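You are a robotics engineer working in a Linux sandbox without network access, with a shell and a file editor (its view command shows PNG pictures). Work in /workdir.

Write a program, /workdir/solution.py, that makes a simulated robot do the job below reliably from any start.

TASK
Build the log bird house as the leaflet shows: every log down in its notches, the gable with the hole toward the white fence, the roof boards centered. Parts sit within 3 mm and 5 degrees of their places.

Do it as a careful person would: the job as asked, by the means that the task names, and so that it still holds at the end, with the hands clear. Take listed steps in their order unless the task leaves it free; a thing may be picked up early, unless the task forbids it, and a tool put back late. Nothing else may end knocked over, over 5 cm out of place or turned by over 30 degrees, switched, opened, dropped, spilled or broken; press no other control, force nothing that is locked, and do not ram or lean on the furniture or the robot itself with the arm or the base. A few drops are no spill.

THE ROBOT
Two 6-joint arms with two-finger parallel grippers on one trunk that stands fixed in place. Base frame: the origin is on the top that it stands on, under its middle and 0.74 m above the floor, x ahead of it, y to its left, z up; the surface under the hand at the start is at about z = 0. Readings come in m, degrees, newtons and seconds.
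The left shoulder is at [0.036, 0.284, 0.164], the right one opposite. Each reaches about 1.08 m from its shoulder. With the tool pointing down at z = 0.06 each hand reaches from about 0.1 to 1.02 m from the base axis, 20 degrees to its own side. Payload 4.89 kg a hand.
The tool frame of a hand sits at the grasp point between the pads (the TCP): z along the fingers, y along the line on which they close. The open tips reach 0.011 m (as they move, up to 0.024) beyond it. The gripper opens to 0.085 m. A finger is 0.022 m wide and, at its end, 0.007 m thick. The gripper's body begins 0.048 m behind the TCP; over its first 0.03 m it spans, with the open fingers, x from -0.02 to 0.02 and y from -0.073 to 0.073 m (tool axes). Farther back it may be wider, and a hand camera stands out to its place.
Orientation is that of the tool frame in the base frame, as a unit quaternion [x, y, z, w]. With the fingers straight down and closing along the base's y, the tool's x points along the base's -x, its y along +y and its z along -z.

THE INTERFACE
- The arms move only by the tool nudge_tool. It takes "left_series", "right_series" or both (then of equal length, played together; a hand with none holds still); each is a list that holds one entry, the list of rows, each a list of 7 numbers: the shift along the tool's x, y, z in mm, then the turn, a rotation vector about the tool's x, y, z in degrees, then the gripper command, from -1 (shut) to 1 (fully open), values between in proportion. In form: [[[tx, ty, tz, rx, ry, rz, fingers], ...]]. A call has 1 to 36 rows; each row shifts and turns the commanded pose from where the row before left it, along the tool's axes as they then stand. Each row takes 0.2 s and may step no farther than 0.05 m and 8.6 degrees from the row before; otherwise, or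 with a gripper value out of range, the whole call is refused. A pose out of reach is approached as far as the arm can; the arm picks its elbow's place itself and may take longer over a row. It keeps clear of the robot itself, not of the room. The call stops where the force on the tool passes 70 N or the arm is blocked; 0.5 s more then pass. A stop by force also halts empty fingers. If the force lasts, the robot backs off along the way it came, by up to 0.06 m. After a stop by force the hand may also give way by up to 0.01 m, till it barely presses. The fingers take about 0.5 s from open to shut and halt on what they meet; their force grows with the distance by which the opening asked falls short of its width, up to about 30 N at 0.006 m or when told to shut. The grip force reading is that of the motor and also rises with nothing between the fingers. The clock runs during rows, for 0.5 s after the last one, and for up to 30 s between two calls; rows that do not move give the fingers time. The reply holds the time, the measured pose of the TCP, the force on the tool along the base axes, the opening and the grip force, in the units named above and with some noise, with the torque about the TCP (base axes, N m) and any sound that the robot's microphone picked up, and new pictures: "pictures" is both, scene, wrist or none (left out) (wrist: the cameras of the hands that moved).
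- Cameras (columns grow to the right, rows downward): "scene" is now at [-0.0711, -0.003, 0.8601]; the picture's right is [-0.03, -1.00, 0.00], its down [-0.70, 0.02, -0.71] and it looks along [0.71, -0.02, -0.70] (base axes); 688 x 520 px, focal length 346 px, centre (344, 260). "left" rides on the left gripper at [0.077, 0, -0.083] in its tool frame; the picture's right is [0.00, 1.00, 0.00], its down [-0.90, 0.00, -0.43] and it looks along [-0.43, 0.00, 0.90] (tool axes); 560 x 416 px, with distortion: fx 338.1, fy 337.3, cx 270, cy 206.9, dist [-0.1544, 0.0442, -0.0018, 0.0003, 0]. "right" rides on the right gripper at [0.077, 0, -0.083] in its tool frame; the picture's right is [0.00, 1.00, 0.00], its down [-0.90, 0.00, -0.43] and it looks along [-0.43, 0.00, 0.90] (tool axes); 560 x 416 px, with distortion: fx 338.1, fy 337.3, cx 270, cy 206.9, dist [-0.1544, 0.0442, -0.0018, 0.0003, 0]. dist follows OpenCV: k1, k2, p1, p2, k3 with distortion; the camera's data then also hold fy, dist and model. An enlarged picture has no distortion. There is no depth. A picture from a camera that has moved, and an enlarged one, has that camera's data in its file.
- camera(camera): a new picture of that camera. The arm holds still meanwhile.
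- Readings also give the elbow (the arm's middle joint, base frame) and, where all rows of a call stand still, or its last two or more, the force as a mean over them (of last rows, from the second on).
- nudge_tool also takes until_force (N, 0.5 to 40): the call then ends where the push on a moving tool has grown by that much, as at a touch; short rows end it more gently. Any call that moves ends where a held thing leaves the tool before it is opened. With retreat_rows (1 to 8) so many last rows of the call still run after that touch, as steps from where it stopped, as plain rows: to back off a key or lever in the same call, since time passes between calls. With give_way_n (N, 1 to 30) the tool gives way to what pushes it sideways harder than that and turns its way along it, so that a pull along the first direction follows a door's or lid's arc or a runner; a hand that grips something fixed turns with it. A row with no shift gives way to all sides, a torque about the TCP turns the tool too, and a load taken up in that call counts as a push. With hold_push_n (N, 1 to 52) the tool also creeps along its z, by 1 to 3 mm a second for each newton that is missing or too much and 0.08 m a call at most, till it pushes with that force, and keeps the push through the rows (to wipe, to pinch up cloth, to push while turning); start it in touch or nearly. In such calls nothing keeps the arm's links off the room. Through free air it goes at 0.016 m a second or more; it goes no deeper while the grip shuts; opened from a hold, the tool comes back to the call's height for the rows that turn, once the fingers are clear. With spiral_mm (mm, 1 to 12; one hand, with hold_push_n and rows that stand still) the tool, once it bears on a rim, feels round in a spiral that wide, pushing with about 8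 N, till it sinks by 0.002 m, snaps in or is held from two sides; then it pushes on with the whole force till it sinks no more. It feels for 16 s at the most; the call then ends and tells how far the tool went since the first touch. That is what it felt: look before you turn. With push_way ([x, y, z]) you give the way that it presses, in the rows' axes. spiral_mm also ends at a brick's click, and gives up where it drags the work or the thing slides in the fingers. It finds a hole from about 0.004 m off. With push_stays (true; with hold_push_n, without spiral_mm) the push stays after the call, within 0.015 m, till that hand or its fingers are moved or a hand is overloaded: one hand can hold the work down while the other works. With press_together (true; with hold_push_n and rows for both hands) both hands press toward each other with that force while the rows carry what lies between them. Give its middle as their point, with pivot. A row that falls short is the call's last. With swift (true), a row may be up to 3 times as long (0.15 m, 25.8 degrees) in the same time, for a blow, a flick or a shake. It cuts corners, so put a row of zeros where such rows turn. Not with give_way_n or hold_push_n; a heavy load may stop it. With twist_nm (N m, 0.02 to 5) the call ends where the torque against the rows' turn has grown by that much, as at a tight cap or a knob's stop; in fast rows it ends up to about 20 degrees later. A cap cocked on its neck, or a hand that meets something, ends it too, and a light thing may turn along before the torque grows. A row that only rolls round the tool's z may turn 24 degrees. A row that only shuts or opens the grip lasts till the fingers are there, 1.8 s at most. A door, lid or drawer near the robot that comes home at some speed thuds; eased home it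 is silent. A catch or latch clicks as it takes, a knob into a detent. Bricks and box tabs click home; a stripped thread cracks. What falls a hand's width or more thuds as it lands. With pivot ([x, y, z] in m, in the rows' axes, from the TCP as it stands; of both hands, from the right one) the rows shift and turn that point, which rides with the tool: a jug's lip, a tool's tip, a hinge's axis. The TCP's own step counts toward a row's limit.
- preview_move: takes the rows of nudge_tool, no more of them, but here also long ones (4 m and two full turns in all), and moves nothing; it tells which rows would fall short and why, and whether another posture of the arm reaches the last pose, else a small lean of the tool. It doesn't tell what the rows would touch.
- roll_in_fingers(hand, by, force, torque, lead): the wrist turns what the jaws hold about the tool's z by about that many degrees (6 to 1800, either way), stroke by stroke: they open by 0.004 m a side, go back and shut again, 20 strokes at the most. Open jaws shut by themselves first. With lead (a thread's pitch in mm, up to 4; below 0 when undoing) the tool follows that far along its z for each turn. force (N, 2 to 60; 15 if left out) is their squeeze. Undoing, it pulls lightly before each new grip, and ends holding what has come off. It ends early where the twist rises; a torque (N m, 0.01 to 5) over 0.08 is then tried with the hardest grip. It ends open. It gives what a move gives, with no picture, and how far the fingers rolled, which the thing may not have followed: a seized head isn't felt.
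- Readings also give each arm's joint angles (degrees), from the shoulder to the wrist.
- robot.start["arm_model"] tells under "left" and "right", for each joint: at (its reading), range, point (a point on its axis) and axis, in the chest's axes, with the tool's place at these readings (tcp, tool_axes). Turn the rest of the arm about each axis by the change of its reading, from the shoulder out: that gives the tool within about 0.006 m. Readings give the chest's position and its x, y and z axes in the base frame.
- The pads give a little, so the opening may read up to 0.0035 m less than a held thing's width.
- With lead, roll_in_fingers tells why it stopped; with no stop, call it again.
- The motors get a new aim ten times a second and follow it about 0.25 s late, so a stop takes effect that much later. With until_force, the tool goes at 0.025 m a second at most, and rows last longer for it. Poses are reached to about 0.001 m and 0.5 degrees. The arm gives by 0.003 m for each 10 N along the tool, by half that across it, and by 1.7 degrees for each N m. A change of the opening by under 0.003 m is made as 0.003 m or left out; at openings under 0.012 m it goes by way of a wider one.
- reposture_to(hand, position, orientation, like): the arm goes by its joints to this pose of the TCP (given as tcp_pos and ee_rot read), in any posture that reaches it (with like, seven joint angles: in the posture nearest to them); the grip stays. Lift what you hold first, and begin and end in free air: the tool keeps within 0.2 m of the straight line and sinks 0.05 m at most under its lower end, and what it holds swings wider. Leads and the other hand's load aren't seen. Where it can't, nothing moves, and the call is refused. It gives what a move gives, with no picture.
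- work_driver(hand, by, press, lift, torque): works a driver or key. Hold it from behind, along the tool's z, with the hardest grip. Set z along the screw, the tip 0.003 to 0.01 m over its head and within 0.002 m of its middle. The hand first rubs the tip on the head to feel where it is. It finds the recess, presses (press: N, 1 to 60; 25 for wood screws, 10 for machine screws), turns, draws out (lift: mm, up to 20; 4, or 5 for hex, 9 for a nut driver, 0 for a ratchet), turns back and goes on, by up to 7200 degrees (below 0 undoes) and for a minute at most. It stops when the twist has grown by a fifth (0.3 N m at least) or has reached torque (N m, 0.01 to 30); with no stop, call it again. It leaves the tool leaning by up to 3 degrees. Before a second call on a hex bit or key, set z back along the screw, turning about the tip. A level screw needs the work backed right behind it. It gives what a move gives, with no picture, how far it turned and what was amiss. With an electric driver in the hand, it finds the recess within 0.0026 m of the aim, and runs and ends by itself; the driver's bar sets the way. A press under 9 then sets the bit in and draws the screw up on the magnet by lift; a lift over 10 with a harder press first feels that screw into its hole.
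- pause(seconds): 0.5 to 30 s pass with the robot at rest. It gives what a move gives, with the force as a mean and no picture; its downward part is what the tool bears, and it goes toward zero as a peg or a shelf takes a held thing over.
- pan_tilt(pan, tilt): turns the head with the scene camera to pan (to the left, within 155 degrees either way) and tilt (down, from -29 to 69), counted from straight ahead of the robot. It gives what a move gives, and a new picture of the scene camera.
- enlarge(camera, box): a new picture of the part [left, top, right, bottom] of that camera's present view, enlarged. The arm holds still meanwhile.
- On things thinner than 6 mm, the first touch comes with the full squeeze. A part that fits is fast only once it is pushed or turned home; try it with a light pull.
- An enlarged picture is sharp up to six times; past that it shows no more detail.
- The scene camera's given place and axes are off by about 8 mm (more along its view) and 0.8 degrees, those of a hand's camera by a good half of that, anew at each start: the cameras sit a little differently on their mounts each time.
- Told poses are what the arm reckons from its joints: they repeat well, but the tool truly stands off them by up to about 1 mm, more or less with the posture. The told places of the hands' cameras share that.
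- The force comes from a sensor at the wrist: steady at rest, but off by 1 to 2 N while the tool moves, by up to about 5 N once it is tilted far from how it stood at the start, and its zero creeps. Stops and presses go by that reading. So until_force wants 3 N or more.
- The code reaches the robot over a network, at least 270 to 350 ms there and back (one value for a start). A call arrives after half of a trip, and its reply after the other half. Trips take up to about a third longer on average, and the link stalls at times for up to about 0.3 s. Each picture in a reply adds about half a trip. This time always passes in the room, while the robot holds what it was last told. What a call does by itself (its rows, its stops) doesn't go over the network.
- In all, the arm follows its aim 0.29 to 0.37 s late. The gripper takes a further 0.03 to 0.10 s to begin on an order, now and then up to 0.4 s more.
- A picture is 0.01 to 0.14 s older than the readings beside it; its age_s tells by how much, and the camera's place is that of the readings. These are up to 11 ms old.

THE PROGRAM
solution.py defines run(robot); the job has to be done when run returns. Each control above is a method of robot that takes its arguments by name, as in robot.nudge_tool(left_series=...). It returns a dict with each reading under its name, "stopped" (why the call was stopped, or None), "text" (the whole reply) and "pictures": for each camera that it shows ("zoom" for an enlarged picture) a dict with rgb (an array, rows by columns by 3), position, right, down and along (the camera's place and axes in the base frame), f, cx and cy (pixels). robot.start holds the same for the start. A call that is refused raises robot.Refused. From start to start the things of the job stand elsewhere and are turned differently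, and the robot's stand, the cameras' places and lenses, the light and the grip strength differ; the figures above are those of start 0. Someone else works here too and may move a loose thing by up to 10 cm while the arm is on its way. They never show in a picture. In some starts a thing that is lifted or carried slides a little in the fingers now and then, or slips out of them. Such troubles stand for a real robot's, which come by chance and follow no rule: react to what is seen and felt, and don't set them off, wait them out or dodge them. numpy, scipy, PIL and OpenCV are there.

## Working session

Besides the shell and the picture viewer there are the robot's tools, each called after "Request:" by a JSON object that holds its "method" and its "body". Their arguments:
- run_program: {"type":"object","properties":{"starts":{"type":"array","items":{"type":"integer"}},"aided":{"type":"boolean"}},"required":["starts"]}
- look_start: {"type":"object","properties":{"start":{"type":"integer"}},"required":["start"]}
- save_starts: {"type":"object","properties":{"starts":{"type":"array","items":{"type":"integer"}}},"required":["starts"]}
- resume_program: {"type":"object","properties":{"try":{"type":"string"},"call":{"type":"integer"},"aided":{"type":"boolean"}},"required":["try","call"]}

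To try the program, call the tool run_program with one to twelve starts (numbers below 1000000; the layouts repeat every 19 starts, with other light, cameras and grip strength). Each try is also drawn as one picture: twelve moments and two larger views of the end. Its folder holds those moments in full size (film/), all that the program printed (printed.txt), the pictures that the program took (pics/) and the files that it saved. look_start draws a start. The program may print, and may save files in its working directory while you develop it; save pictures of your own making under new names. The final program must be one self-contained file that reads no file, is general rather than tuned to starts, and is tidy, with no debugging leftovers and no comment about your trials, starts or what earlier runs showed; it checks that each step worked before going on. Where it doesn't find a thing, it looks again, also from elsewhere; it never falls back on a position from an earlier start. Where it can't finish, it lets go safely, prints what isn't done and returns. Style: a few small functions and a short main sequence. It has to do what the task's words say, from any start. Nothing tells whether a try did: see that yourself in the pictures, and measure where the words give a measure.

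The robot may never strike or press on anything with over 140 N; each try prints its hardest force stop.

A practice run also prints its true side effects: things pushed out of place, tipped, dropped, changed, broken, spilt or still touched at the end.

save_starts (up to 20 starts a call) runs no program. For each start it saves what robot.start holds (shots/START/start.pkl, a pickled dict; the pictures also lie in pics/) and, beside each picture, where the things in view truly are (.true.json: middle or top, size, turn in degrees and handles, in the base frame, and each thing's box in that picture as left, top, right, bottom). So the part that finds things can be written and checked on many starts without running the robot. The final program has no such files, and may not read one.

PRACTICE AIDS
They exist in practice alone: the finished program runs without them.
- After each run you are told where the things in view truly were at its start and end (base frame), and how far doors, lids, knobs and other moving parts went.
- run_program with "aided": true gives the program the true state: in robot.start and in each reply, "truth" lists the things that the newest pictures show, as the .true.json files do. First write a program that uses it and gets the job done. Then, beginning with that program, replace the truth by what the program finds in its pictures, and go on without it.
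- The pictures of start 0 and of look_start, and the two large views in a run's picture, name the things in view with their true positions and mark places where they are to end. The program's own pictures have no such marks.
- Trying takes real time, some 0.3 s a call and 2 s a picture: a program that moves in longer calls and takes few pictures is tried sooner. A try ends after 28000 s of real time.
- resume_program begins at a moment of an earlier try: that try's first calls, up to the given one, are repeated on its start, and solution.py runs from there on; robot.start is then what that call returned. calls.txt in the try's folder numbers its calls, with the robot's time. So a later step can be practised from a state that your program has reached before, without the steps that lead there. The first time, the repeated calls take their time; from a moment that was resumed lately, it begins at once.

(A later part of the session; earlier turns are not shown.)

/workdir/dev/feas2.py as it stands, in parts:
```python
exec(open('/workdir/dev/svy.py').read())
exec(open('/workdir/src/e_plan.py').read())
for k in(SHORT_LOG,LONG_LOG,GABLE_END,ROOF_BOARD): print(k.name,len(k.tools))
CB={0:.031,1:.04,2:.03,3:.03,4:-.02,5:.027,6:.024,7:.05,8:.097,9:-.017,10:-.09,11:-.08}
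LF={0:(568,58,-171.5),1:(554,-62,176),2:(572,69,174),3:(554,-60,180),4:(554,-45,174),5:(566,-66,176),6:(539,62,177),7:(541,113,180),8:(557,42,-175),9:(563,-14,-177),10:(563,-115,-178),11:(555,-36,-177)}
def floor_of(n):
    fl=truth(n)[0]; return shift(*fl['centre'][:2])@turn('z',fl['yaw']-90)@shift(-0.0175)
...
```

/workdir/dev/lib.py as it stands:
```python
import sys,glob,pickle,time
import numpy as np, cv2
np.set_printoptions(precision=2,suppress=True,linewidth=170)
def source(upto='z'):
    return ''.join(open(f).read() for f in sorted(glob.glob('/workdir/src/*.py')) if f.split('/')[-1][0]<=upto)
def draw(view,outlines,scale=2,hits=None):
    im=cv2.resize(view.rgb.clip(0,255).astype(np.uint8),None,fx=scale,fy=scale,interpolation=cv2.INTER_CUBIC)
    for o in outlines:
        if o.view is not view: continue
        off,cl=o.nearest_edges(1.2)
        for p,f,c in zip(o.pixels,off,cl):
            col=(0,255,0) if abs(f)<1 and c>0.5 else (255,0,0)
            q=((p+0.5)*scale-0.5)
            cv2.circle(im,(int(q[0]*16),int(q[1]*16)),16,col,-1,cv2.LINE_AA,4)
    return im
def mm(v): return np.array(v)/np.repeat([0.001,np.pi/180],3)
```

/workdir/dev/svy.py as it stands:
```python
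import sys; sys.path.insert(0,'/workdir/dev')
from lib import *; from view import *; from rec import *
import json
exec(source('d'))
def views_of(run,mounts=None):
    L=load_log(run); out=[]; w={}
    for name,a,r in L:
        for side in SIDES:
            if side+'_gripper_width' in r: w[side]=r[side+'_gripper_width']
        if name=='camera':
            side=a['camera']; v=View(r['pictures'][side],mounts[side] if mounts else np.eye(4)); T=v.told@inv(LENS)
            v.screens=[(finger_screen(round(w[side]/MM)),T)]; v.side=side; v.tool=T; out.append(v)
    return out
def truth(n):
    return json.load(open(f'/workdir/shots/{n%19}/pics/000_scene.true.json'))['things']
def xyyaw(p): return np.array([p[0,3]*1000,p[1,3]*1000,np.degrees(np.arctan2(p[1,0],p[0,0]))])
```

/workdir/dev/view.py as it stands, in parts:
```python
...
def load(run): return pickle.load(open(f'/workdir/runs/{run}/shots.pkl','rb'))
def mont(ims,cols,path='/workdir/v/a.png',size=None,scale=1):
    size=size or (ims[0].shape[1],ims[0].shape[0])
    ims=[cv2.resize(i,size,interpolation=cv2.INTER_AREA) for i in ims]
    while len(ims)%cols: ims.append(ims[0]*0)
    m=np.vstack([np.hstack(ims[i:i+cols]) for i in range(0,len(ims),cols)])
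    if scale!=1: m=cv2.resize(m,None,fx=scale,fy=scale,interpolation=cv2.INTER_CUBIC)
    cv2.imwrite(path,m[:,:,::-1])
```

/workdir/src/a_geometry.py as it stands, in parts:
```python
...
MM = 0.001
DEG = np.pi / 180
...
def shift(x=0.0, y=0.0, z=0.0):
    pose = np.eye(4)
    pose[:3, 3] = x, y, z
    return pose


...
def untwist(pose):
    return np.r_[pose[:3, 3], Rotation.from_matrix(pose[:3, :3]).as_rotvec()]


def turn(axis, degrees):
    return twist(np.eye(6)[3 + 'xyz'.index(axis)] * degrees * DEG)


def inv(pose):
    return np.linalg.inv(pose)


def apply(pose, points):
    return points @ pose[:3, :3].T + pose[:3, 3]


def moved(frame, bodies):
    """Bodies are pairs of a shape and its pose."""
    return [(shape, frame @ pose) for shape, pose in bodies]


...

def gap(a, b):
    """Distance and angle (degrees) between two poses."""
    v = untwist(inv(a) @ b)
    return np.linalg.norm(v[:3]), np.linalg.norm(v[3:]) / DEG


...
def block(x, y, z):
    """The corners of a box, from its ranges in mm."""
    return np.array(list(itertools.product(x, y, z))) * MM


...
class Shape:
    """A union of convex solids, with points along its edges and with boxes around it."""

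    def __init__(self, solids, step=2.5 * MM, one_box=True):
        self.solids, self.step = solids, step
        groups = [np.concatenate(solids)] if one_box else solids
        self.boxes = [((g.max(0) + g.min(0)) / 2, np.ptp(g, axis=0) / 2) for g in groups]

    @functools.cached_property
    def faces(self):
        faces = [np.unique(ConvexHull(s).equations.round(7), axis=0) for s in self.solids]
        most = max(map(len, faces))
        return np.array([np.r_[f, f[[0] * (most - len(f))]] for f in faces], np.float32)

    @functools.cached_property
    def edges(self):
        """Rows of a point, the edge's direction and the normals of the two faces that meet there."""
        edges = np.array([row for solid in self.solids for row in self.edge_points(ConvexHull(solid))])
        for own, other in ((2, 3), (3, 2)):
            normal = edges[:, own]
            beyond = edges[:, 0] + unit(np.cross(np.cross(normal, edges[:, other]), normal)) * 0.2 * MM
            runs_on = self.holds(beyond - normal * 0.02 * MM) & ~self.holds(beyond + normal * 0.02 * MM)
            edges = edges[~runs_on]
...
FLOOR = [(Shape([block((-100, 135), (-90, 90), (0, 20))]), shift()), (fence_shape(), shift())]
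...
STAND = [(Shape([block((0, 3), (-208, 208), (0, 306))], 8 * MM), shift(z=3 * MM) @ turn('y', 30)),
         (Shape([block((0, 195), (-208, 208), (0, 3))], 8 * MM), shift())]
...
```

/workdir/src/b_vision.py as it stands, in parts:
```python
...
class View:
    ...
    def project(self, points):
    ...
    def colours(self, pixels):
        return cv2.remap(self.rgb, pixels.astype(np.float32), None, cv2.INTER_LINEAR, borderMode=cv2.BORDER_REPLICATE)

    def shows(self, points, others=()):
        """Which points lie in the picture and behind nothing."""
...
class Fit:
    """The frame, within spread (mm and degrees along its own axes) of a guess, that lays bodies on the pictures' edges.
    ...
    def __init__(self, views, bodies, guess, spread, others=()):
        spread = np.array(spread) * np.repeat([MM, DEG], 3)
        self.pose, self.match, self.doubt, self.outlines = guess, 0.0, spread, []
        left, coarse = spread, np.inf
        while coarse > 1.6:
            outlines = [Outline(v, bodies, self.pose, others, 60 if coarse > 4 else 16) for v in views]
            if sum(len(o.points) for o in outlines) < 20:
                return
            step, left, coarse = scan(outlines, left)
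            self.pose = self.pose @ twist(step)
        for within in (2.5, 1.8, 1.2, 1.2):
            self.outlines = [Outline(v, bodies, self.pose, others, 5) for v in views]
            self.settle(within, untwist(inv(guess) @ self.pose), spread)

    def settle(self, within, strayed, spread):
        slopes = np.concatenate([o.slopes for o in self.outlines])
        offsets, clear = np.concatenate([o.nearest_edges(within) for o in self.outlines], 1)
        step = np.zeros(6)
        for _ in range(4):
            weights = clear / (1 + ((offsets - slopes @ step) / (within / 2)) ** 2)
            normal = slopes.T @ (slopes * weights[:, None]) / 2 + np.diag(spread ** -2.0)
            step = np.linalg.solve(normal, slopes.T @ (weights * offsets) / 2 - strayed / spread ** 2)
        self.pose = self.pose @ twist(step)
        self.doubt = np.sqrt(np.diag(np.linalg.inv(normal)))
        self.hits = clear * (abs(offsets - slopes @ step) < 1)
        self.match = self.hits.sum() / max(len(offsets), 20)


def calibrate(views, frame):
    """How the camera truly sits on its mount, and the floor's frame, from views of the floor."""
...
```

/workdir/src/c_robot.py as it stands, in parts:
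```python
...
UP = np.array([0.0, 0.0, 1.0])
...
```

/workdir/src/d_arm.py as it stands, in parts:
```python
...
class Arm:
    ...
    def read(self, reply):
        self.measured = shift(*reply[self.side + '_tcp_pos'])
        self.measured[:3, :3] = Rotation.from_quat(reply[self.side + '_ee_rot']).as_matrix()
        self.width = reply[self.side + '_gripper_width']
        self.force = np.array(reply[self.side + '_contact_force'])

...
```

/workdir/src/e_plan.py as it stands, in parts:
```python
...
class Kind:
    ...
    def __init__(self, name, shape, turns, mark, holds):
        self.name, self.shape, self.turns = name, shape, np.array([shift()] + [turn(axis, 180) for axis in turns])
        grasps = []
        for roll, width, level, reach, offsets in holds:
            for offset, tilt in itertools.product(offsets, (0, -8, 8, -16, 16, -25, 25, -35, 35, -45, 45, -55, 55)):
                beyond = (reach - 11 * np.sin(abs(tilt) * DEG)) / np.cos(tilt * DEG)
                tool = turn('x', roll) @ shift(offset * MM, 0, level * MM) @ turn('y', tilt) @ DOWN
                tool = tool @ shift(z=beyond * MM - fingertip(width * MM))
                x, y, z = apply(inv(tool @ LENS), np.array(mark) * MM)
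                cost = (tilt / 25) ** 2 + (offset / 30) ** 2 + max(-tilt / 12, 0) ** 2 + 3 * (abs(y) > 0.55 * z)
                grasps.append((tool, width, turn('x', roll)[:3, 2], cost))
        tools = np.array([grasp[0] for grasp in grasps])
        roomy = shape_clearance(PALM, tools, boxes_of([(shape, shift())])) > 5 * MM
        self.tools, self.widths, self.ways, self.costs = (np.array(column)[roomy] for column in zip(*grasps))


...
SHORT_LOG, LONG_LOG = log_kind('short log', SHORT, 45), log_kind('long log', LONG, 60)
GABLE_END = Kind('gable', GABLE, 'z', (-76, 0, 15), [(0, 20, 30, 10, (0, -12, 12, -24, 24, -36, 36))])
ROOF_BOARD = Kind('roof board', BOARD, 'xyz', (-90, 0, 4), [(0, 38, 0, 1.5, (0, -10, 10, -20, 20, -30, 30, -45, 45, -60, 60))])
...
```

View /workdir/v/a.png

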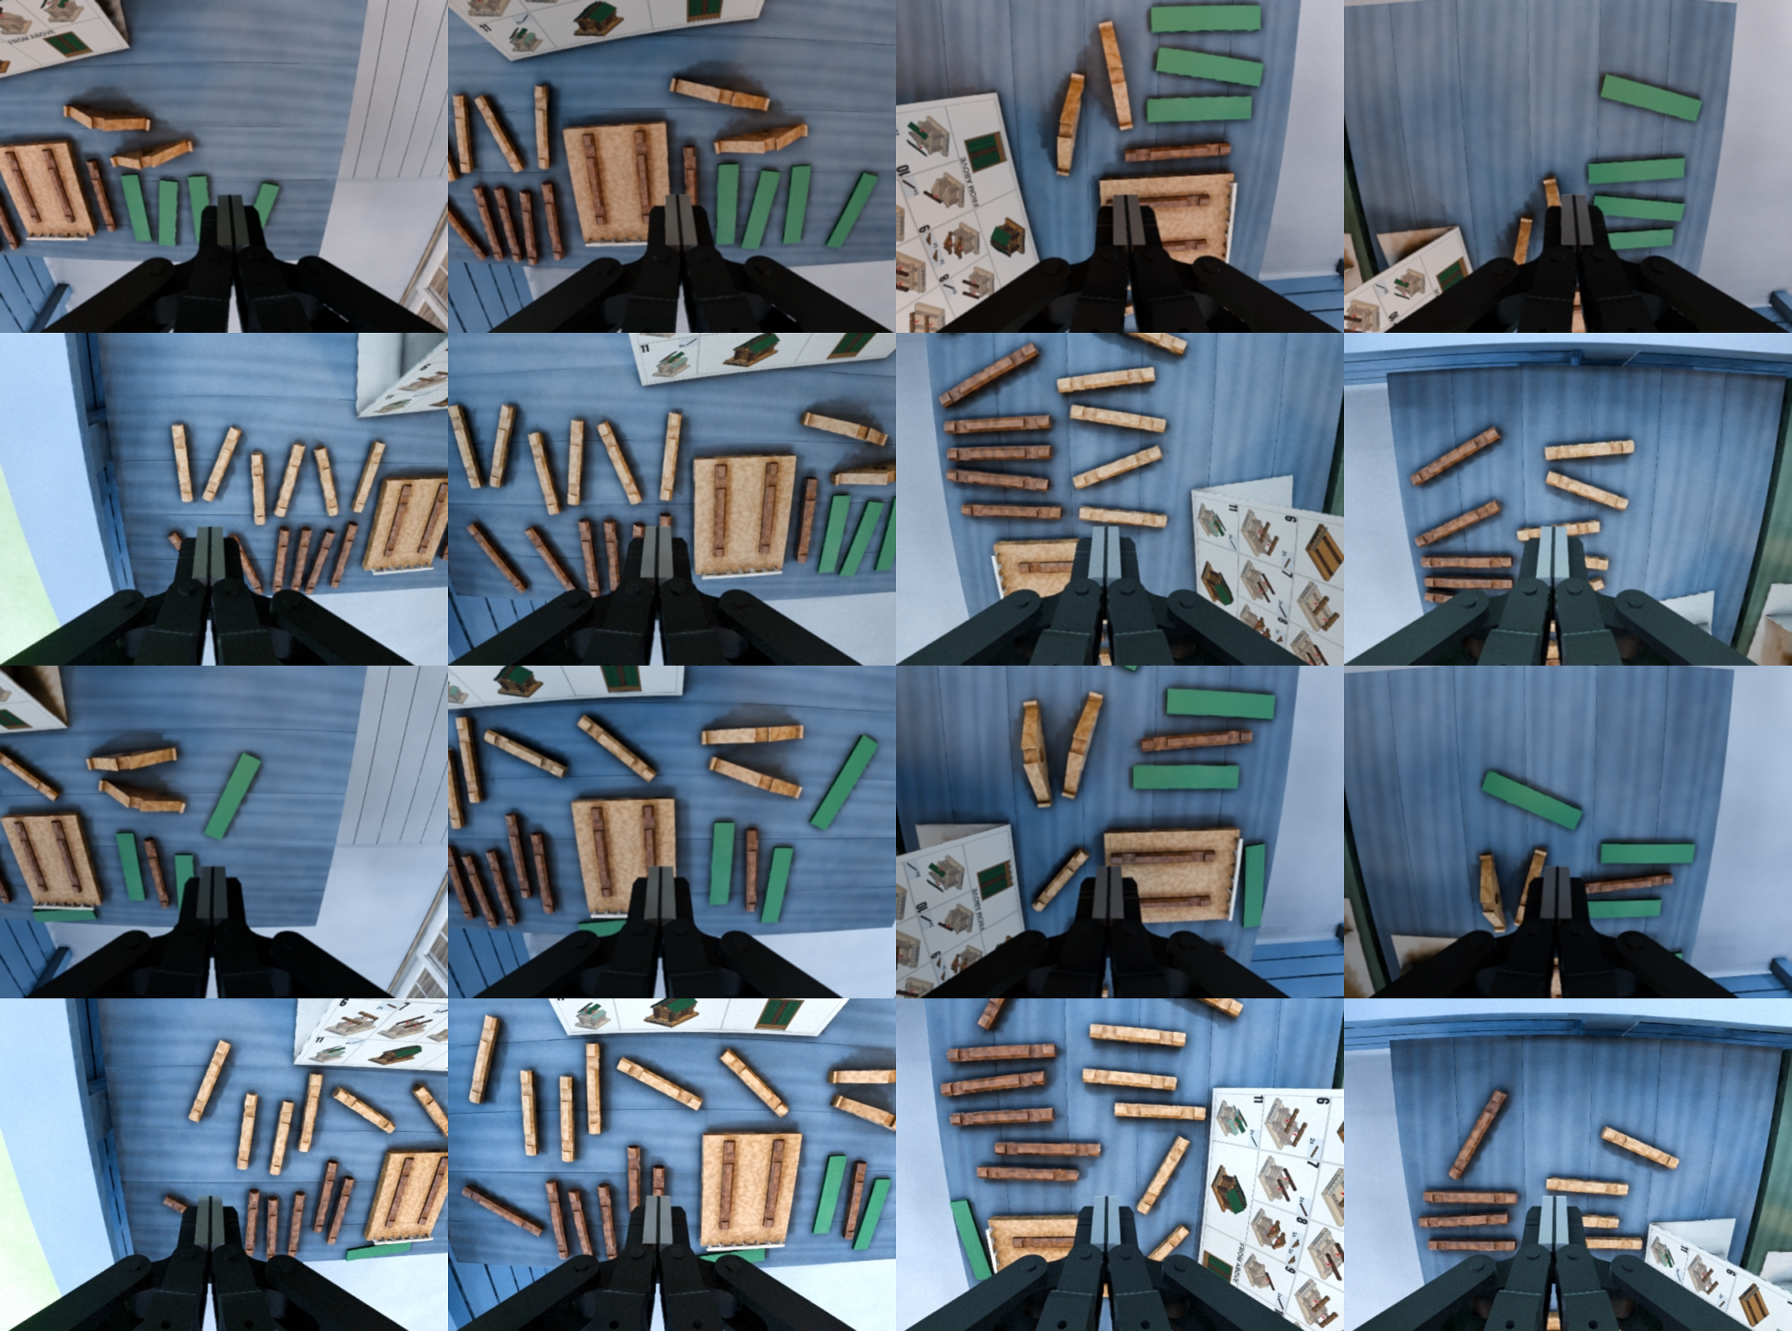

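```bash
cd /workdir; cat > /tmp/m.py <<'E'
exec(open('/workdir/dev/svy.py').read())
ims=[]
for n in range(12):
    V=views_of(f'007_start{n}')
    for i in (1,10):
        v=V[i]; rgb=v.rgb+8
        L=np.log(rgb); rb=L[...,0]-L[...,2]; g=L[...,1]-(L[...,0]+L[...,2])/2
        m=np.median(rb[40:230]),np.median(g[40:230])
        out=[]
        for nm in ('short log','long log','gable'):
            P=np.array([t['centre'] for t in truth(n) if nm in t['name']]); P=P[v.shows(P)]
            if len(P):
                px=v.project(P).round().astype(int); out.append('%s rb %.2f..%.2f g %.2f L %.0f'%(nm[0],(rb[px[:,1],px[:,0]]-m[0]).min(),(rb[px[:,1],px[:,0]]-m[0]).max(),np.median(g[px[:,1],px[:,0]]-m[1]),np.median(rgb[px[:,1],px[:,0]])))
        print(n,i,'table %.2f %.2f %.0f'%(*m,np.median(rgb[40:230])),' | '.join(out))
        if n in (2,5,7,10):
            ims.append(v.rgb.clip(0,255).astype(np.uint8))
            ims.append(np.dstack([(rb-m[0])/1.2,(g-m[1])/0.4,0*g]).clip(0,1).__mul__(255).astype(np.uint8))
mont(ims,4,scale=0.7)
E
python3 /tmp/m.py; python3 -c "
import json;print(json.load(open('/workdir/shots/0/pics/000_scene.true.json'))['things'][:3])"
```

```text
0 1 table -0.24 -0.01 107 s rb 0.55..0.58 g -0.01 L 153 | l rb 0.62..0.89 g -0.07 L 102 | g rb 0.81..0.96 g 0.00 L 108
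0 10 table -0.41 0.02 121 s rb 0.75..0.94 g 0.01 L 150 | l rb 0.97..1.24 g -0.04 L 89 | g rb 0.67..0.79 g -0.00 L 150
1 1 table -0.37 0.01 115 s rb 0.87..1.15 g 0.04 L 106 | l rb 0.91..0.98 g -0.09 L 73 | g rb 0.84..1.19 g 0.02 L 118
1 10 table -0.36 0.02 136 s rb 0.59..0.75 g -0.01 L 194 | l rb 0.64..0.84 g -0.08 L 140 | g rb 0.61..0.78 g -0.01 L 176
2 1 table -0.37 -0.02 146 s rb 0.59..0.71 g 0.01 L 190 | l rb 0.64..0.88 g -0.08 L 130 | g rb 0.63..1.05 g 0.00 L 177
2 10 table -0.42 -0.02 126 s rb 0.58..0.70 g 0.00 L 181 | l rb 0.75..0.97 g -0.10 L 111 | g rb 0.65..0.65 g -0.01 L 158
3 1 table -0.49 0.02 108 s rb 0.78..0.81 g -0.00 L 158 | l rb 0.79..0.96 g -0.09 L 98 | g rb 0.91..1.30 g 0.01 L 141
3 10 table -0.49 0.02 141 s rb 0.83..1.26 g 0.03 L 152 | l rb 0.32..1.40 g -0.07 L 85 | g rb 0.95..0.98 g -0.00 L 186
4 1 table -0.36 0.00 191 s rb 0.89..0.97 g 0.03 L 158 | l rb 0.66..1.33 g -0.10 L 79 | g rb 0.96..1.07 g -0.01 L 126
4 10 table -0.33 -0.01 140 s rb 0.62..0.75 g -0.00 L 190 | l rb 0.64..0.96 g -0.07 L 137 | g rb 0.64..0.71 g -0.01 L 175
5 1 table -0.38 0.02 138 s rb 0.70..1.03 g 0.02 L 133 | l rb 0.63..0.66 g -0.09 L 131 | g rb 1.02..1.39 g 0.02 L 75
5 10 table -0.47 0.03 139 s rb 0.63..0.76 g -0.01 L 200 | l rb 0.67..0.98 g -0.09 L 135 | g rb 0.72..0.73 g -0.02 L 194
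6 1 table -0.43 0.02 112 s rb 0.89..1.22 g 0.04 L 115 | l rb 0.97..1.15 g -0.11 L 56 | g rb 0.99..1.26 g 0.04 L 125
6 10 table -0.49 0.02 103 s rb 0.77..0.84 g -0.02 L 170 | l rb 0.80..0.98 g -0.09 L 116 | g rb 0.75..1.26 g 0.04 L 121
7 1 table -0.33 -0.03 132 s rb 0.79..0.82 g 0.00 L 128 | l rb 0.63..0.78 g -0.10 L 106 | g rb 0.90..0.97 g -0.00 L 126
7 10 table -0.35 -0.02 165 s rb 0.73..0.91 g 0.00 L 171 | l rb 0.75..1.04 g -0.10 L 100 | g rb 0.66..0.66 g -0.00 L 204
8 1 table -0.35 0.01 127 s rb 0.57..0.63 g -0.01 L 185 | l rb 0.56..0.77 g -0.07 L 132 | g rb 0.66..0.93 g 0.02 L 156
8 10 table -0.42 0.01 127 s rb 0.73..1.45 g 0.02 L 131 | l rb 1.09..1.21 g -0.05 L 51
9 1 table -0.33 -0.01 126 s rb 0.60..0.65 g -0.00 L 182 | l rb 0.59..0.83 g -0.08 L 118 | g rb 0.96..1.04 g 0.02 L 120
9 10 table -0.39 -0.00 116 s rb 0.66..0.97 g 0.00 L 157 | l rb 0.76..1.03 g -0.07 L 112 | g rb 0.80..1.18 g 0.01 L 141
10 1 table -0.29 -0.02 125 s rb 0.92..0.97 g 0.02 L 125 | l rb 0.76..0.88 g -0.09 L 88 | g rb 0.95..0.96 g 0.02 L 131
10 10 table -0.33 -0.01 124 s rb 0.56..0.63 g -0.00 L 186 | l rb 0.66..0.72 g -0.06 L 131 | g rb 0.67..0.67 g -0.01 L 172
11 1 table -0.31 -0.01 128 s rb 0.73..1.00 g 0.02 L 159 | l rb 0.68..0.86 g -0.08 L 117 | g rb 1.20..1.21 g 0.03 L 98
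11 10 table -0.44 0.01 129 s rb 0.77..1.03 g 0.01 L 165 | l rb 0.84..1.21 g -0.08 L 99 | g rb 1.07..1.08 g 0.00 L 95
[{'name': 'bird house floor', 'centre': [0.824, 0.031, 0.022], 'size': [0.18, 0.235, 0.043], 'yaw': 93.0, 'tilt': 0, 'foot_top_z': [0.0, 0.043], 'box': [297, 225, 352, 280]}, {'name': 'short log', 'centre': [0.71, -0.106, 0.011], 'size': [0.15, 0.02, 0.022], 'yaw': 174.0, 'tilt': 0, 'foot_top_z': [0.0, 0.022], 'box': [360, 258, 367, 292]}, {'name': 'short log', 'centre': [0.721, -0.192, 0.011], 'size': [0.15, 0.02, 0.022], 'yaw': -159.0, 'tilt': 0, 'foot_top_z': [0.0, 0.022], 'box': [377, 256, 403, 287]}]
```

View /workdir/v/a.png

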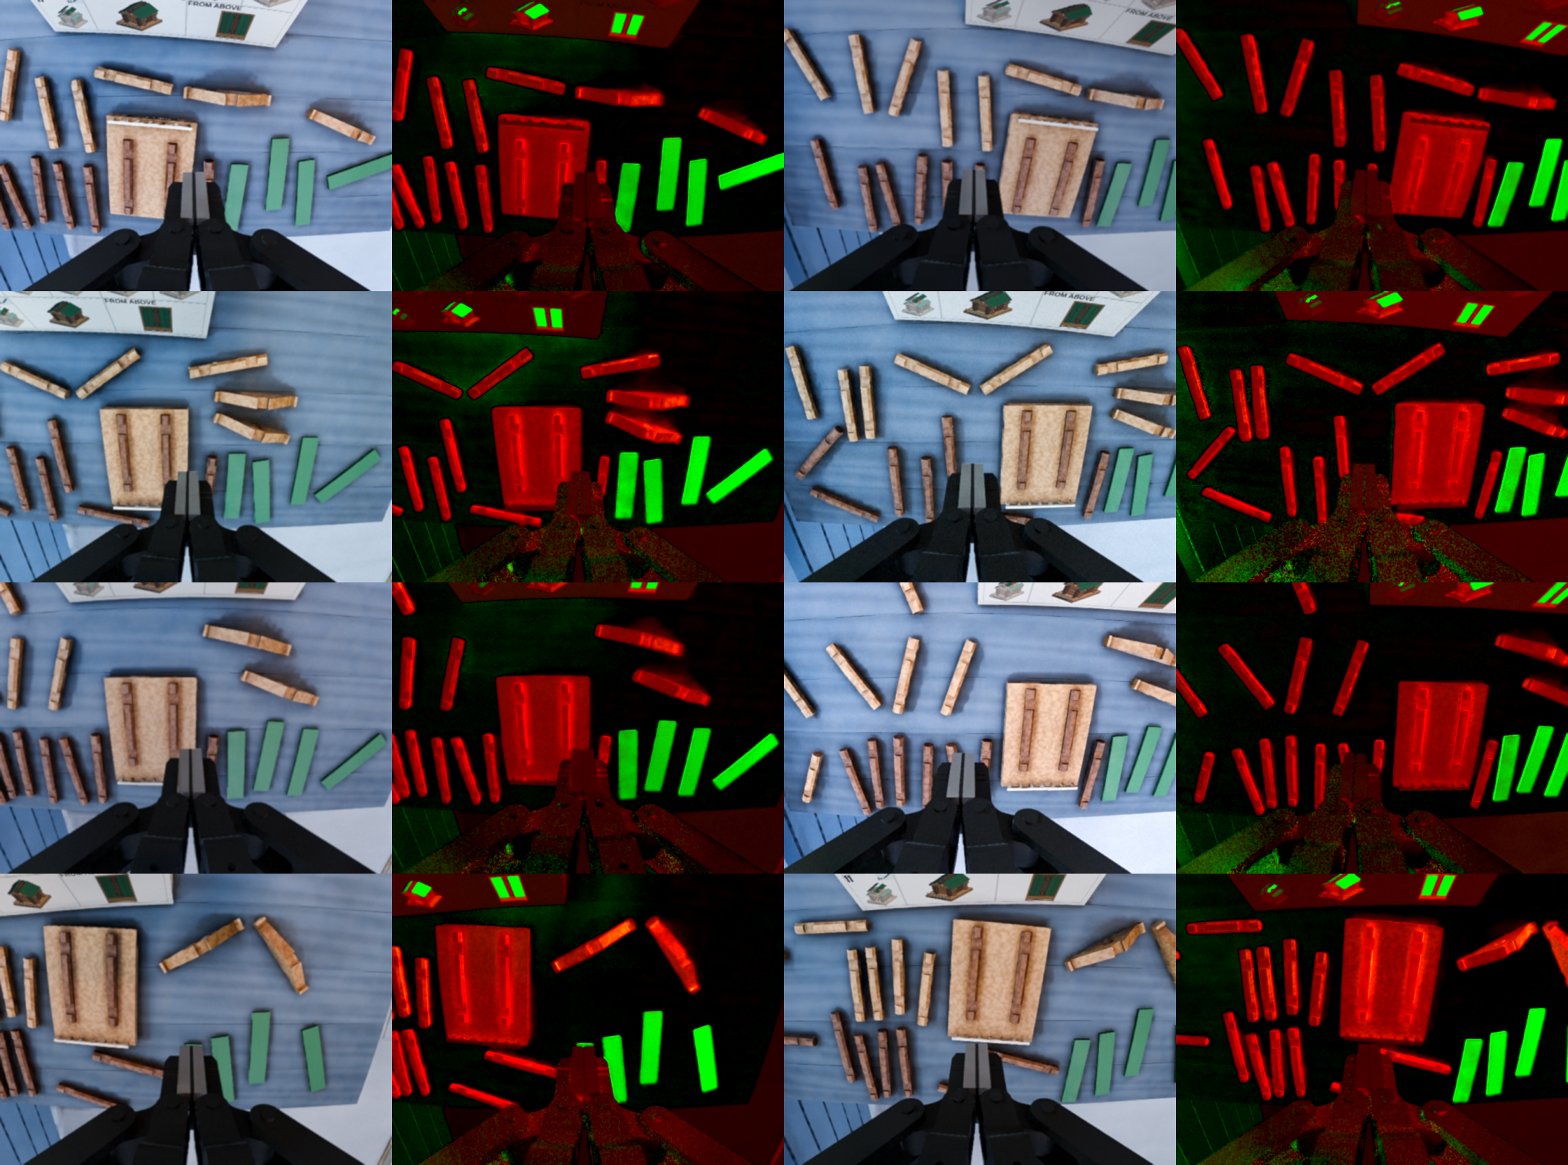

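```bash
cd /workdir; cat > src/f_find.py <<'E'


# ---------------------------------------------------------------- finding things on the table

CELL = 3 * MM
CELLS = np.stack(np.meshgrid(np.arange(0.2, 1.25, CELL), np.arange(-0.85, 0.85, CELL), [0], indexing='ij'), -1)[:, :, 0]


def tints(rgb):
    """How surely colours are those of bare wood and of green paint, from -1 to 1."""
    r, g, b = np.moveaxis(np.log(rgb + 8), -1, 0)
    return {'wood': ((r - b - 0.02) / 0.12).clip(-1, 1), 'green': ((g - (r + b) / 2 - 0.15) / 0.08).clip(-1, 1)}


def table_maps(views, known, height):
    """The tints at a height above the table, seen from above; zero where no view shows it."""
    points = CELLS + UP * height
    known = [(shape.crate, pose) for shape, pose in known]
    maps, count = {'wood': 0, 'green': 0}, 1e-6
    for view in views:
        seen = view.shows(points, known)
        count = count + seen
        for name, tint in tints(view.colours(view.project(points))).items():
            maps[name] = maps[name] + tint * seen
    return {name: (total / count).astype(np.float32) for name, total in maps.items()}


def rectangles(tint, length, width):
    """Poses on the table where a rectangle of that size stands out from a map, the clearest first."""
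    reach = int(np.hypot(length, width) / 2 / CELL) + 4
    around = np.stack(np.meshgrid(*[np.arange(-reach, reach + 1) * CELL] * 2, [0], indexing='ij'), -1)[:, :, 0]
    yaws, scores = np.arange(-90, 90, 4), []
    for yaw in yaws:
        x, y, _ = np.moveaxis(abs(apply(turn('z', -yaw), around)), -1, 0)
        inside = (x < length / 2) & (y < width / 2 - 2 * MM)
        flanks = (x < length / 2) & (abs(y - width / 2 - 6 * MM) < 3.5 * MM)
        scores.append(cv2.filter2D(tint, -1, 0.6 * inside / inside.sum() - 0.4 * flanks / flanks.sum()))
    best, yaw = np.max(scores, 0), yaws[np.argmax(scores, 0)]
    while best.max() > 0.4:
        cell = np.unravel_index(best.argmax(), best.shape)
        pose = shift(*CELLS[cell]) @ turn('z', yaw[cell])
        yield pose
        x, y, _ = np.moveaxis(abs(apply(inv(pose), CELLS)), -1, 0)
        best[(x < 0.6 * length) & (y < 0.7 * width)] = 0


def views_showing(views, pose, count, others=()):
    """The few views that show the most of what lies around a pose, from nearest."""
    points = apply(pose, block((-70, 0, 70), (-10, 10), (25,)))
    worth = [view.shows(points, others).sum() / np.linalg.norm(view.pose[:3, 3] - pose[:3, 3]) for view in views]
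    return [views[i] for i in np.argsort(worth)[::-1][:count] if worth[i] > 0]


def find_floor(views):
    """The floor's frame, as well as cameras that aren't set yet tell it."""
    for middle in itertools.islice(rectangles(table_maps(views, [], 20 * MM)['wood'], 0.235, 0.18), 3):
        near = views_showing(views, middle, 3)
        frames = [middle @ turn('z', yaw) @ shift(-17.5 * MM) for yaw in (0, 180)]
        fits = max(([Fit([view], FLOOR, frame, (20, 20, 8, 1, 1, 4)) for view in near] for frame in frames),
                   key=lambda fits: sum(fit.support for fit in fits))
        best = max(fits, key=lambda fit: fit.support)
        if best.match > 0.5:
            return level(best.pose)
    return None


def identify(views, spot, kinds, known):
    """The kind and the fit that explain a bar at a spot best."""
    near = views_showing(views, spot, 3, known)
    fits = [(kind, Fit(near, [(kind.shape, shift())], spot @ kind.rests[0], (22, 7, 2, 2, 0.5, 4), known)) for kind in kinds]
    return max(fits, key=lambda pair: pair[1].support)


def find_parts(views, known):
    """The parts that lie loose in the views, apart from the known bodies."""
    found, maps = [], table_maps(views, known, 12 * MM)
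    for tint, width, kinds in (('wood', 0.022, (SHORT_LOG, LONG_LOG, GABLE_END)), ('green', 0.038, (ROOF_BOARD,))):
        for spot in itertools.islice(rectangles(maps[tint], 0.16, width), 30):
            kind, fit = identify(views, spot, kinds, known)
            if fit.match > 0.5:
                found.append((kind, fit))
    return found
E
python3 - <<'E'
import re
p='/workdir/src/a_geometry.py'; s=open(p).read()
s=s.replace('''    @functools.cached_property
    def faces(self):''','''    @functools.cached_property
    def crate(self):
        """The shape of the boxes, with a little to spare."""
        return Shape([middle + (half + 2 * MM) * block(*[(-1000, 1000)] * 3) for middle, half in self.boxes])

    @functools.cached_property
    def faces(self):''')
s=s.replace('''def gap(a, b):''','''def level(pose):
    """The nearest pose that stands upright on the table."""
    return shift(*pose[:2, 3]) @ turn('z', np.arctan2(pose[1, 0], pose[0, 0]) / DEG)


def gap(a, b):''')
open(p,'w').write(s)
p='/workdir/src/b_vision.py'; s=open(p).read()
s=s.replace('''        self.pose, self.match, self.doubt, self.outlines = guess, 0.0, spread, []''','''        self.pose, self.match, self.support, self.doubt, self.outlines = guess, 0.0, -np.inf, spread, []''')
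s=s.replace('''        self.match = self.hits.sum() / max(len(offsets), 20)''','''        self.match = self.hits.sum() / max(len(offsets), 20)
        self.support = (self.hits - 0.5).sum()''')
open(p,'w').write(s)
p='/workdir/src/e_plan.py'; s=open(p).read()
s=s.replace('''        grasps = []
        for roll,''','''        self.rests = [shift(z=-np.concatenate(shape.solids)[:, 2].min())]
        grasps = []
        for roll,''')
open(p,'w').write(s)
E
sed -i "s/exec(source('d'))/exec(source('f'))/" dev/svy.py
cat > dev/t_find.py <<'E'
exec(open('/workdir/dev/svy.py').read())
exec(open('/workdir/dev/feas2.py').read().split('CB=')[1].join(['CB=','']).split("if __name__")[0])
for n in map(int,sys.argv[1:]):
    V=views_of(f'007_start{n}'); t=time.time()
    S=[V[i] for i in (0,1,4,5,9,10,13,14)]
    F=find_floor(S); print(n,'floor',xyyaw(F)-xyyaw(floor_of(n)),'%.1fs'%(time.time()-t))
    for k in (0,9):
        try:
            m,f=calibrate([V[k+i] for i in (0,1,4)],F); print('  ',mm(untwist(m)),xyyaw(f)-xyyaw(floor_of(n)))
        except Trouble as e: print(e); m=np.eye(4)
        for v in V[k:k+9]: v.pose=v.told@m
    lf=LF[n]; known=moved(f,FLOOR)+moved(shift(lf[0]*MM,lf[1]*MM)@turn('z',lf[2]),STAND)
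    t=time.time(); found=find_parts(S,known); T=truth(n)[1:]
    out=[]
    for kind,fit in found:
        c=fit.pose[:3,3]; d=[np.hypot(*(np.array(q['centre'][:2])-c[:2])) for q in T]; q=T[int(np.argmin(d))]
        ok=kind.name in q['name'] and min(d)<0.02
        out.append('%s%s %.2f%s'%(kind.name[0],'' if ok or kind is ROOF_BOARD else '??',fit.match,' %.0f'%(min(d)*1000) if ok else ''))
    print('  ',len(found),'%.1fs'%(time.time()-t),' | '.join(out))
E
python3 dev/t_find.py 0 1 2 3 4 5 6 7 8 9 10 11
```

```text
0 floor [3.41 2.75 0.07] 1.4s
   [-6.13 -2.56 -1.61 -0.26  0.25 -0.22] [2.82 1.98 0.19]
   [ 5.76 -0.6  -0.27 -0.07  0.09 -0.2 ] [-2.74  2.16  0.05]
   24 5.8s s 0.86 3 | s 0.78 2 | s 0.80 3 | s 0.70 3 | s 0.86 1 | l 0.76 2 | l 0.74 2 | l 0.74 4 | l 0.87 2 | l 0.73 3 | l 0.70 3 | s 0.78 2 | l 0.75 3 | g 0.60 2 | g?? 0.57 | g 0.63 2 | l?? 0.69 | r 0.74 | r 0.63 | r 0.73 | r 0.82 | r 0.72 | r 0.64 | r 0.54
1 floor [-4.67 -4.78  0.04] 1.3s
   [-2.17  2.26  4.19 -0.3   0.45  0.04] [0.94 0.19 0.09]
   [-1.87 -6.53  2.51 -0.22 -0.39  1.14] [ 6.12 -4.29 -0.62]
   24 6.1s l 0.57 7 | l 0.59 6 | s 0.76 2 | g 0.76 1 | s 0.73 1 | l 0.67 4 | s 0.79 1 | l 0.75 7 | s 0.78 1 | l 0.65 6 | l 0.79 3 | s 0.77 3 | s 0.78 2 | l 0.65 7 | g 0.85 2 | l?? 0.54 | l?? 0.59 | s?? 0.84 | r 0.90 | r 0.76 | r 0.75 | r 0.70 | r 0.87 | r 0.69
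2 floor [ 4.23 -0.27  0.15] 1.3s
   [-1.81  2.27  2.64  0.42 -0.21  0.07] [ 0.48 -1.58 -0.1 ]
   [ 0.36  1.83  1.46 -0.09 -0.09 -0.56] [ 0.74 -1.19 -0.22]
   21 5.2s l 0.84 2 | l 0.86 2 | s 0.79 2 | l 0.71 2 | l 0.81 1 | s 0.83 0 | s 0.84 1 | l 0.81 2 | s 0.84 1 | s 0.82 1 | s 0.85 1 | l 0.75 2 | l 0.78 2 | g 0.83 2 | g 0.88 2 | l?? 0.61 | l?? 0.52 | r 0.92 | r 0.87 | r 0.77 | r 0.69
3 floor [ 3.66 -1.5  -0.15] 1.3s
   [ 3.36 -5.81 -1.91 -0.43 -0.07 -0.67] [3.51 3.85 0.3 ]
   [  8.72  -2.42 -12.68   0.25  -0.13   0.33] [ 3.87  1.84 -0.67]
   23 5.8s s 0.64 3 | l 0.69 6 | s 0.61 4 | s 0.72 4 | l 0.79 5 | l 0.73 1 | l 0.71 3 | s 0.66 3 | l?? 0.54 | s 0.69 3 | g?? 0.53 | l 0.60 4 | l 0.74 5 | g 0.62 2 | g 0.64 2 | s?? 0.52 | r 0.74 | r 0.84 | r 0.73 | r 0.61 | r 0.71 | r 0.74 | r 0.76
4 floor [ 3.19  3.8  -0.19] 1.3s
   [ 0.13 -4.39  4.15  0.01  0.08  0.04] [ 0.6  -1.67 -0.46]
   [ 1.79 -4.18 -2.58 -0.33 -0.24  0.09] [ 0.59  0.51 -0.29]
   20 5.9s l 0.78 1 | l 0.71 0 | s 0.85 0 | l 0.81 1 | l 0.90 2 | s 0.86 0 | l 0.69 2 | l 0.84 1 | s 0.86 0 | l 0.87 1 | s 0.85 0 | s 0.80 0 | s 0.84 0 | g 0.85 2 | g 0.80 2 | l?? 0.51 | r 0.82 | r 0.89 | r 0.89 | r 0.68
5 floor [0.44 1.62 0.28] 1.3s
   [  0.78  -6.72 -11.81  -0.07  -0.06  -0.55] [-0.77 -1.18 -0.14]
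   [ 1.12 -0.67 -2.21 -0.09 -0.19  0.13] [0.21 0.99 0.09]
   25 5.7s l 0.84 1 | l 0.83 0 | l 0.84 1 | s 0.87 1 | s 0.84 1 | l 0.79 2 | l 0.85 0 | s 0.71 1 | s 0.79 1 | l 0.80 1 | s 0.87 1 | l 0.77 2 | s 0.86 1 | g 0.86 1 | g 0.81 1 | l?? 0.51 | r 0.86 | r 0.87 | r 0.76 | r 0.91 | r 0.78 | r 0.69 | r 0.68 | r 0.77 | r 0.84
6 floor [-4.27 -0.04 -0.41] 1.3s
   [-1.48  4.16  6.4   0.28  0.24  0.11] [-0.41  0.59 -0.38]
   [ 4.36  2.28 -1.16 -0.17 -0.76  0.31] [ 1.21  0.11 -0.63]
   22 5.8s l 0.87 1 | l 0.58 1 | s 0.87 1 | l 0.78 1 | l 0.83 1 | l 0.67 1 | s 0.85 1 | l 0.72 1 | s 0.81 1 | l 0.72 1 | s 0.88 1 | g 0.79 1 | s 0.81 0 | s 0.85 2 | g 0.85 2 | l?? 0.55 | r 0.64 | r 0.91 | r 0.87 | r 0.68 | r 0.61 | r 0.66
7 floor [ 2.73 -6.2  -0.12] 1.3s
   [-2.63 -1.51 -2.07 -0.8   0.35 -0.43] [-0.34 -0.96  0.11]
   [ 9.62 -4.09 -4.06 -0.65 -0.24 -0.36] [ 2.24  1.36 -0.01]
   19 6.0s l 0.75 2 | s 0.84 2 | l 0.63 1 | l 0.71 1 | l 0.77 1 | s 0.83 1 | s 0.78 1 | s 0.78 2 | s 0.84 1 | s 0.88 1 | l 0.69 2 | l 0.60 4 | l 0.76 1 | g 0.68 4 | g 0.76 3 | r 0.69 | r 0.74 | r 0.86 | r 0.60
8 floor [ 3.16  2.74 -0.04] 1.3s
   [-3.36 -6.38  0.81 -0.37  0.05 -0.43] [1.72 1.96 0.32]
the floor is not seen well enough to set the camera
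   17 5.4s s 0.59 0 | s?? 0.57 | l 0.55 7 | s 0.64 8 | g 0.77 5 | s?? 0.52 | l 0.66 8 | l 0.77 9 | l 0.71 5 | l 0.67 8 | g 0.71 2 | s 0.56 8 | g?? 0.52 | r 0.92 | r 0.82 | r 0.67 | r 0.71
9 floor [ 7.26 -0.7   0.13] 1.3s
   [ -9.1    3.48 -13.67  -0.46   0.74   0.52] [ 5.1  -5.91 -0.12]
   [ 7.55 -1.99 -9.   -0.1  -0.49 -0.17] [1.45 0.13 0.22]
   18 6.1s s 0.89 1 | l 0.78 0 | s 0.89 1 | l 0.83 1 | l 0.69 0 | s 0.88 1 | s 0.75 1 | l 0.68 3 | l 0.68 1 | s 0.78 0 | l 0.60 4 | s 0.87 1 | l 0.73 1 | g 0.51 2 | s?? 0.65 | r 0.69 | r 0.80 | r 0.80
10 floor [-5.11  5.5   0.47] 1.4s
   [-6.24 -6.18  2.75 -0.32  0.27  0.18] [-6.95 -3.6   0.3 ]
   [-0.54 -1.61 -1.28 -0.74 -0.39 -0.16] [-1.67 -1.04  0.55]
   18 6.0s l 0.81 1 | s 0.84 1 | s 0.86 2 | s 0.82 2 | l 0.86 1 | s 0.79 1 | l 0.67 1 | l 0.67 3 | s 0.85 1 | g?? 0.61 | s 0.78 1 | l 0.67 2 | s?? 0.52 | l 0.56 3 | l?? 0.59 | g 0.59 7 | r 0.61 | r 0.62
11 floor [ 5.75 -0.98 -0.02] 1.3s
the floor is not seen well enough to set the camera
   [ 0.33 -1.78 -1.55  0.38 -0.    0.18] [ 0.35 -1.58 -0.26]
   17 5.1s s 0.86 1 | s 0.86 2 | s 0.85 1 | l 0.85 1 | l 0.70 1 | l 0.72 1 | l 0.83 2 | l 0.70 1 | s 0.77 2 | s 0.67 2 | l 0.73 2 | s 0.85 2 | l 0.66 1 | g 0.56 9 | r 0.72 | r 0.56 | r 0.56
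```

```bash
cd /workdir; cat > /tmp/m.py <<'E'
exec(open('/workdir/dev/svy.py').read())
ims=[]
for n in (0,7,10):
    V=views_of(f'007_start{n}')
    ims+= [V[i].rgb.clip(0,255).astype(np.uint8) for i in (6,15,9,14)]
mont(ims,4,scale=0.7)
E
python3 /tmp/m.py
```

```text
(no output)
```

View /workdir/v/a.png

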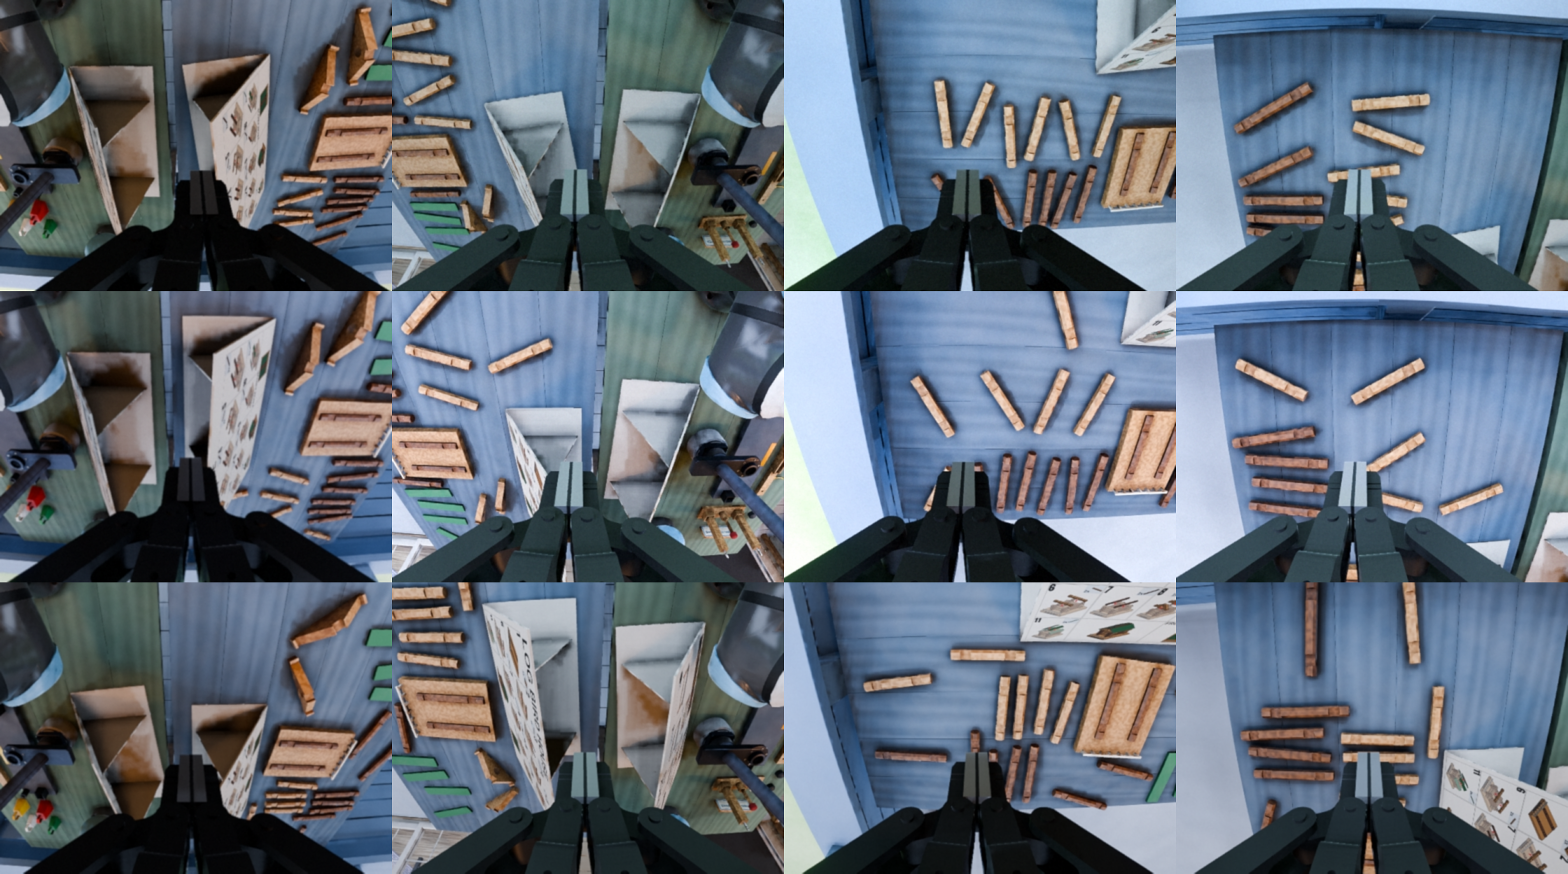

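```bash
cd /workdir; cat > /tmp/m.py <<'E'
exec(open('/workdir/dev/svy.py').read())
exec(open('/workdir/dev/feas2.py').read().split('CB=')[1].join(['CB=','']).split("if __name__")[0])
ims=[]
for n in range(12):
    V=views_of(f'007_start{n}')
    out=[]
    for z in (0.175,):
      for i,x in ((9,0.62),(14,0.74),(10,0.7)):
        v=V[i]; ys=np.arange(-0.95,-0.4,0.001); xs=np.linspace(x-0.08,x+0.05,14)
        P=np.stack(np.meshgrid(xs,ys,[z],indexing='ij'),-1)[:,:,0]
        ok=v.shows(P).all(0); c=v.colours(v.project(P)).mean(0); d=np.linalg.norm(np.gradient(c,axis=0),axis=1)*ok
        pk=[j for j in range(1,len(ys)-1) if d[j]>d[j-1] and d[j]>=d[j+1] and d[j]>7]
        out.append(' '.join('%.0f(%.0f)'%((ys[j]-CB[n])*1000,d[j]) for j in pk[:4]))
    print(n,CB[n],' | '.join(out))
E
python3 /tmp/m.py
```

```text
0 0.031 -622(53) -610(17) -598(9) -584(9) | -637(77) -629(20) -618(11) -610(9) | 
1 0.04 -628(54) -616(15) -604(9) -590(8) | -647(63) -639(21) -629(10) -623(8) | 
2 0.03 -617(44) -604(14) -593(8) | -639(40) -631(16) -629(7) -621(8) | 
3 0.03 -622(62) -609(19) -598(10) -583(8) | -631(75) -625(24) -623(7) -615(10) | 
4 -0.02 -607(49) -591(14) -565(8) -561(16) | -417(7) -404(8) -393(9) | 
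5 0.027 -614(55) -602(19) -590(9) -576(9) | -633(59) -626(20) -610(9) -603(10) | 
6 0.024 -610(48) -598(11) | -634(56) -626(13) | 
7 0.05 -643(56) -630(18) -617(9) -604(12) | -657(70) -650(21) -639(9) -637(9) | 
8 0.097 -781(13) -651(56) -641(19) -623(13) | -660(82) -656(27) -649(8) -645(24) | 
9 -0.017 -610(62) -595(14) -569(10) -565(20) | -596(16) -590(9) -588(9) | 
10 -0.09 -573(44) -555(16) -521(8) | -378(8) -366(7) -345(14) -339(34) | 
11 -0.08 -590(53) -572(20) -568(7) -537(8) | -502(7) -465(9) -451(9) -340(8) | 
```

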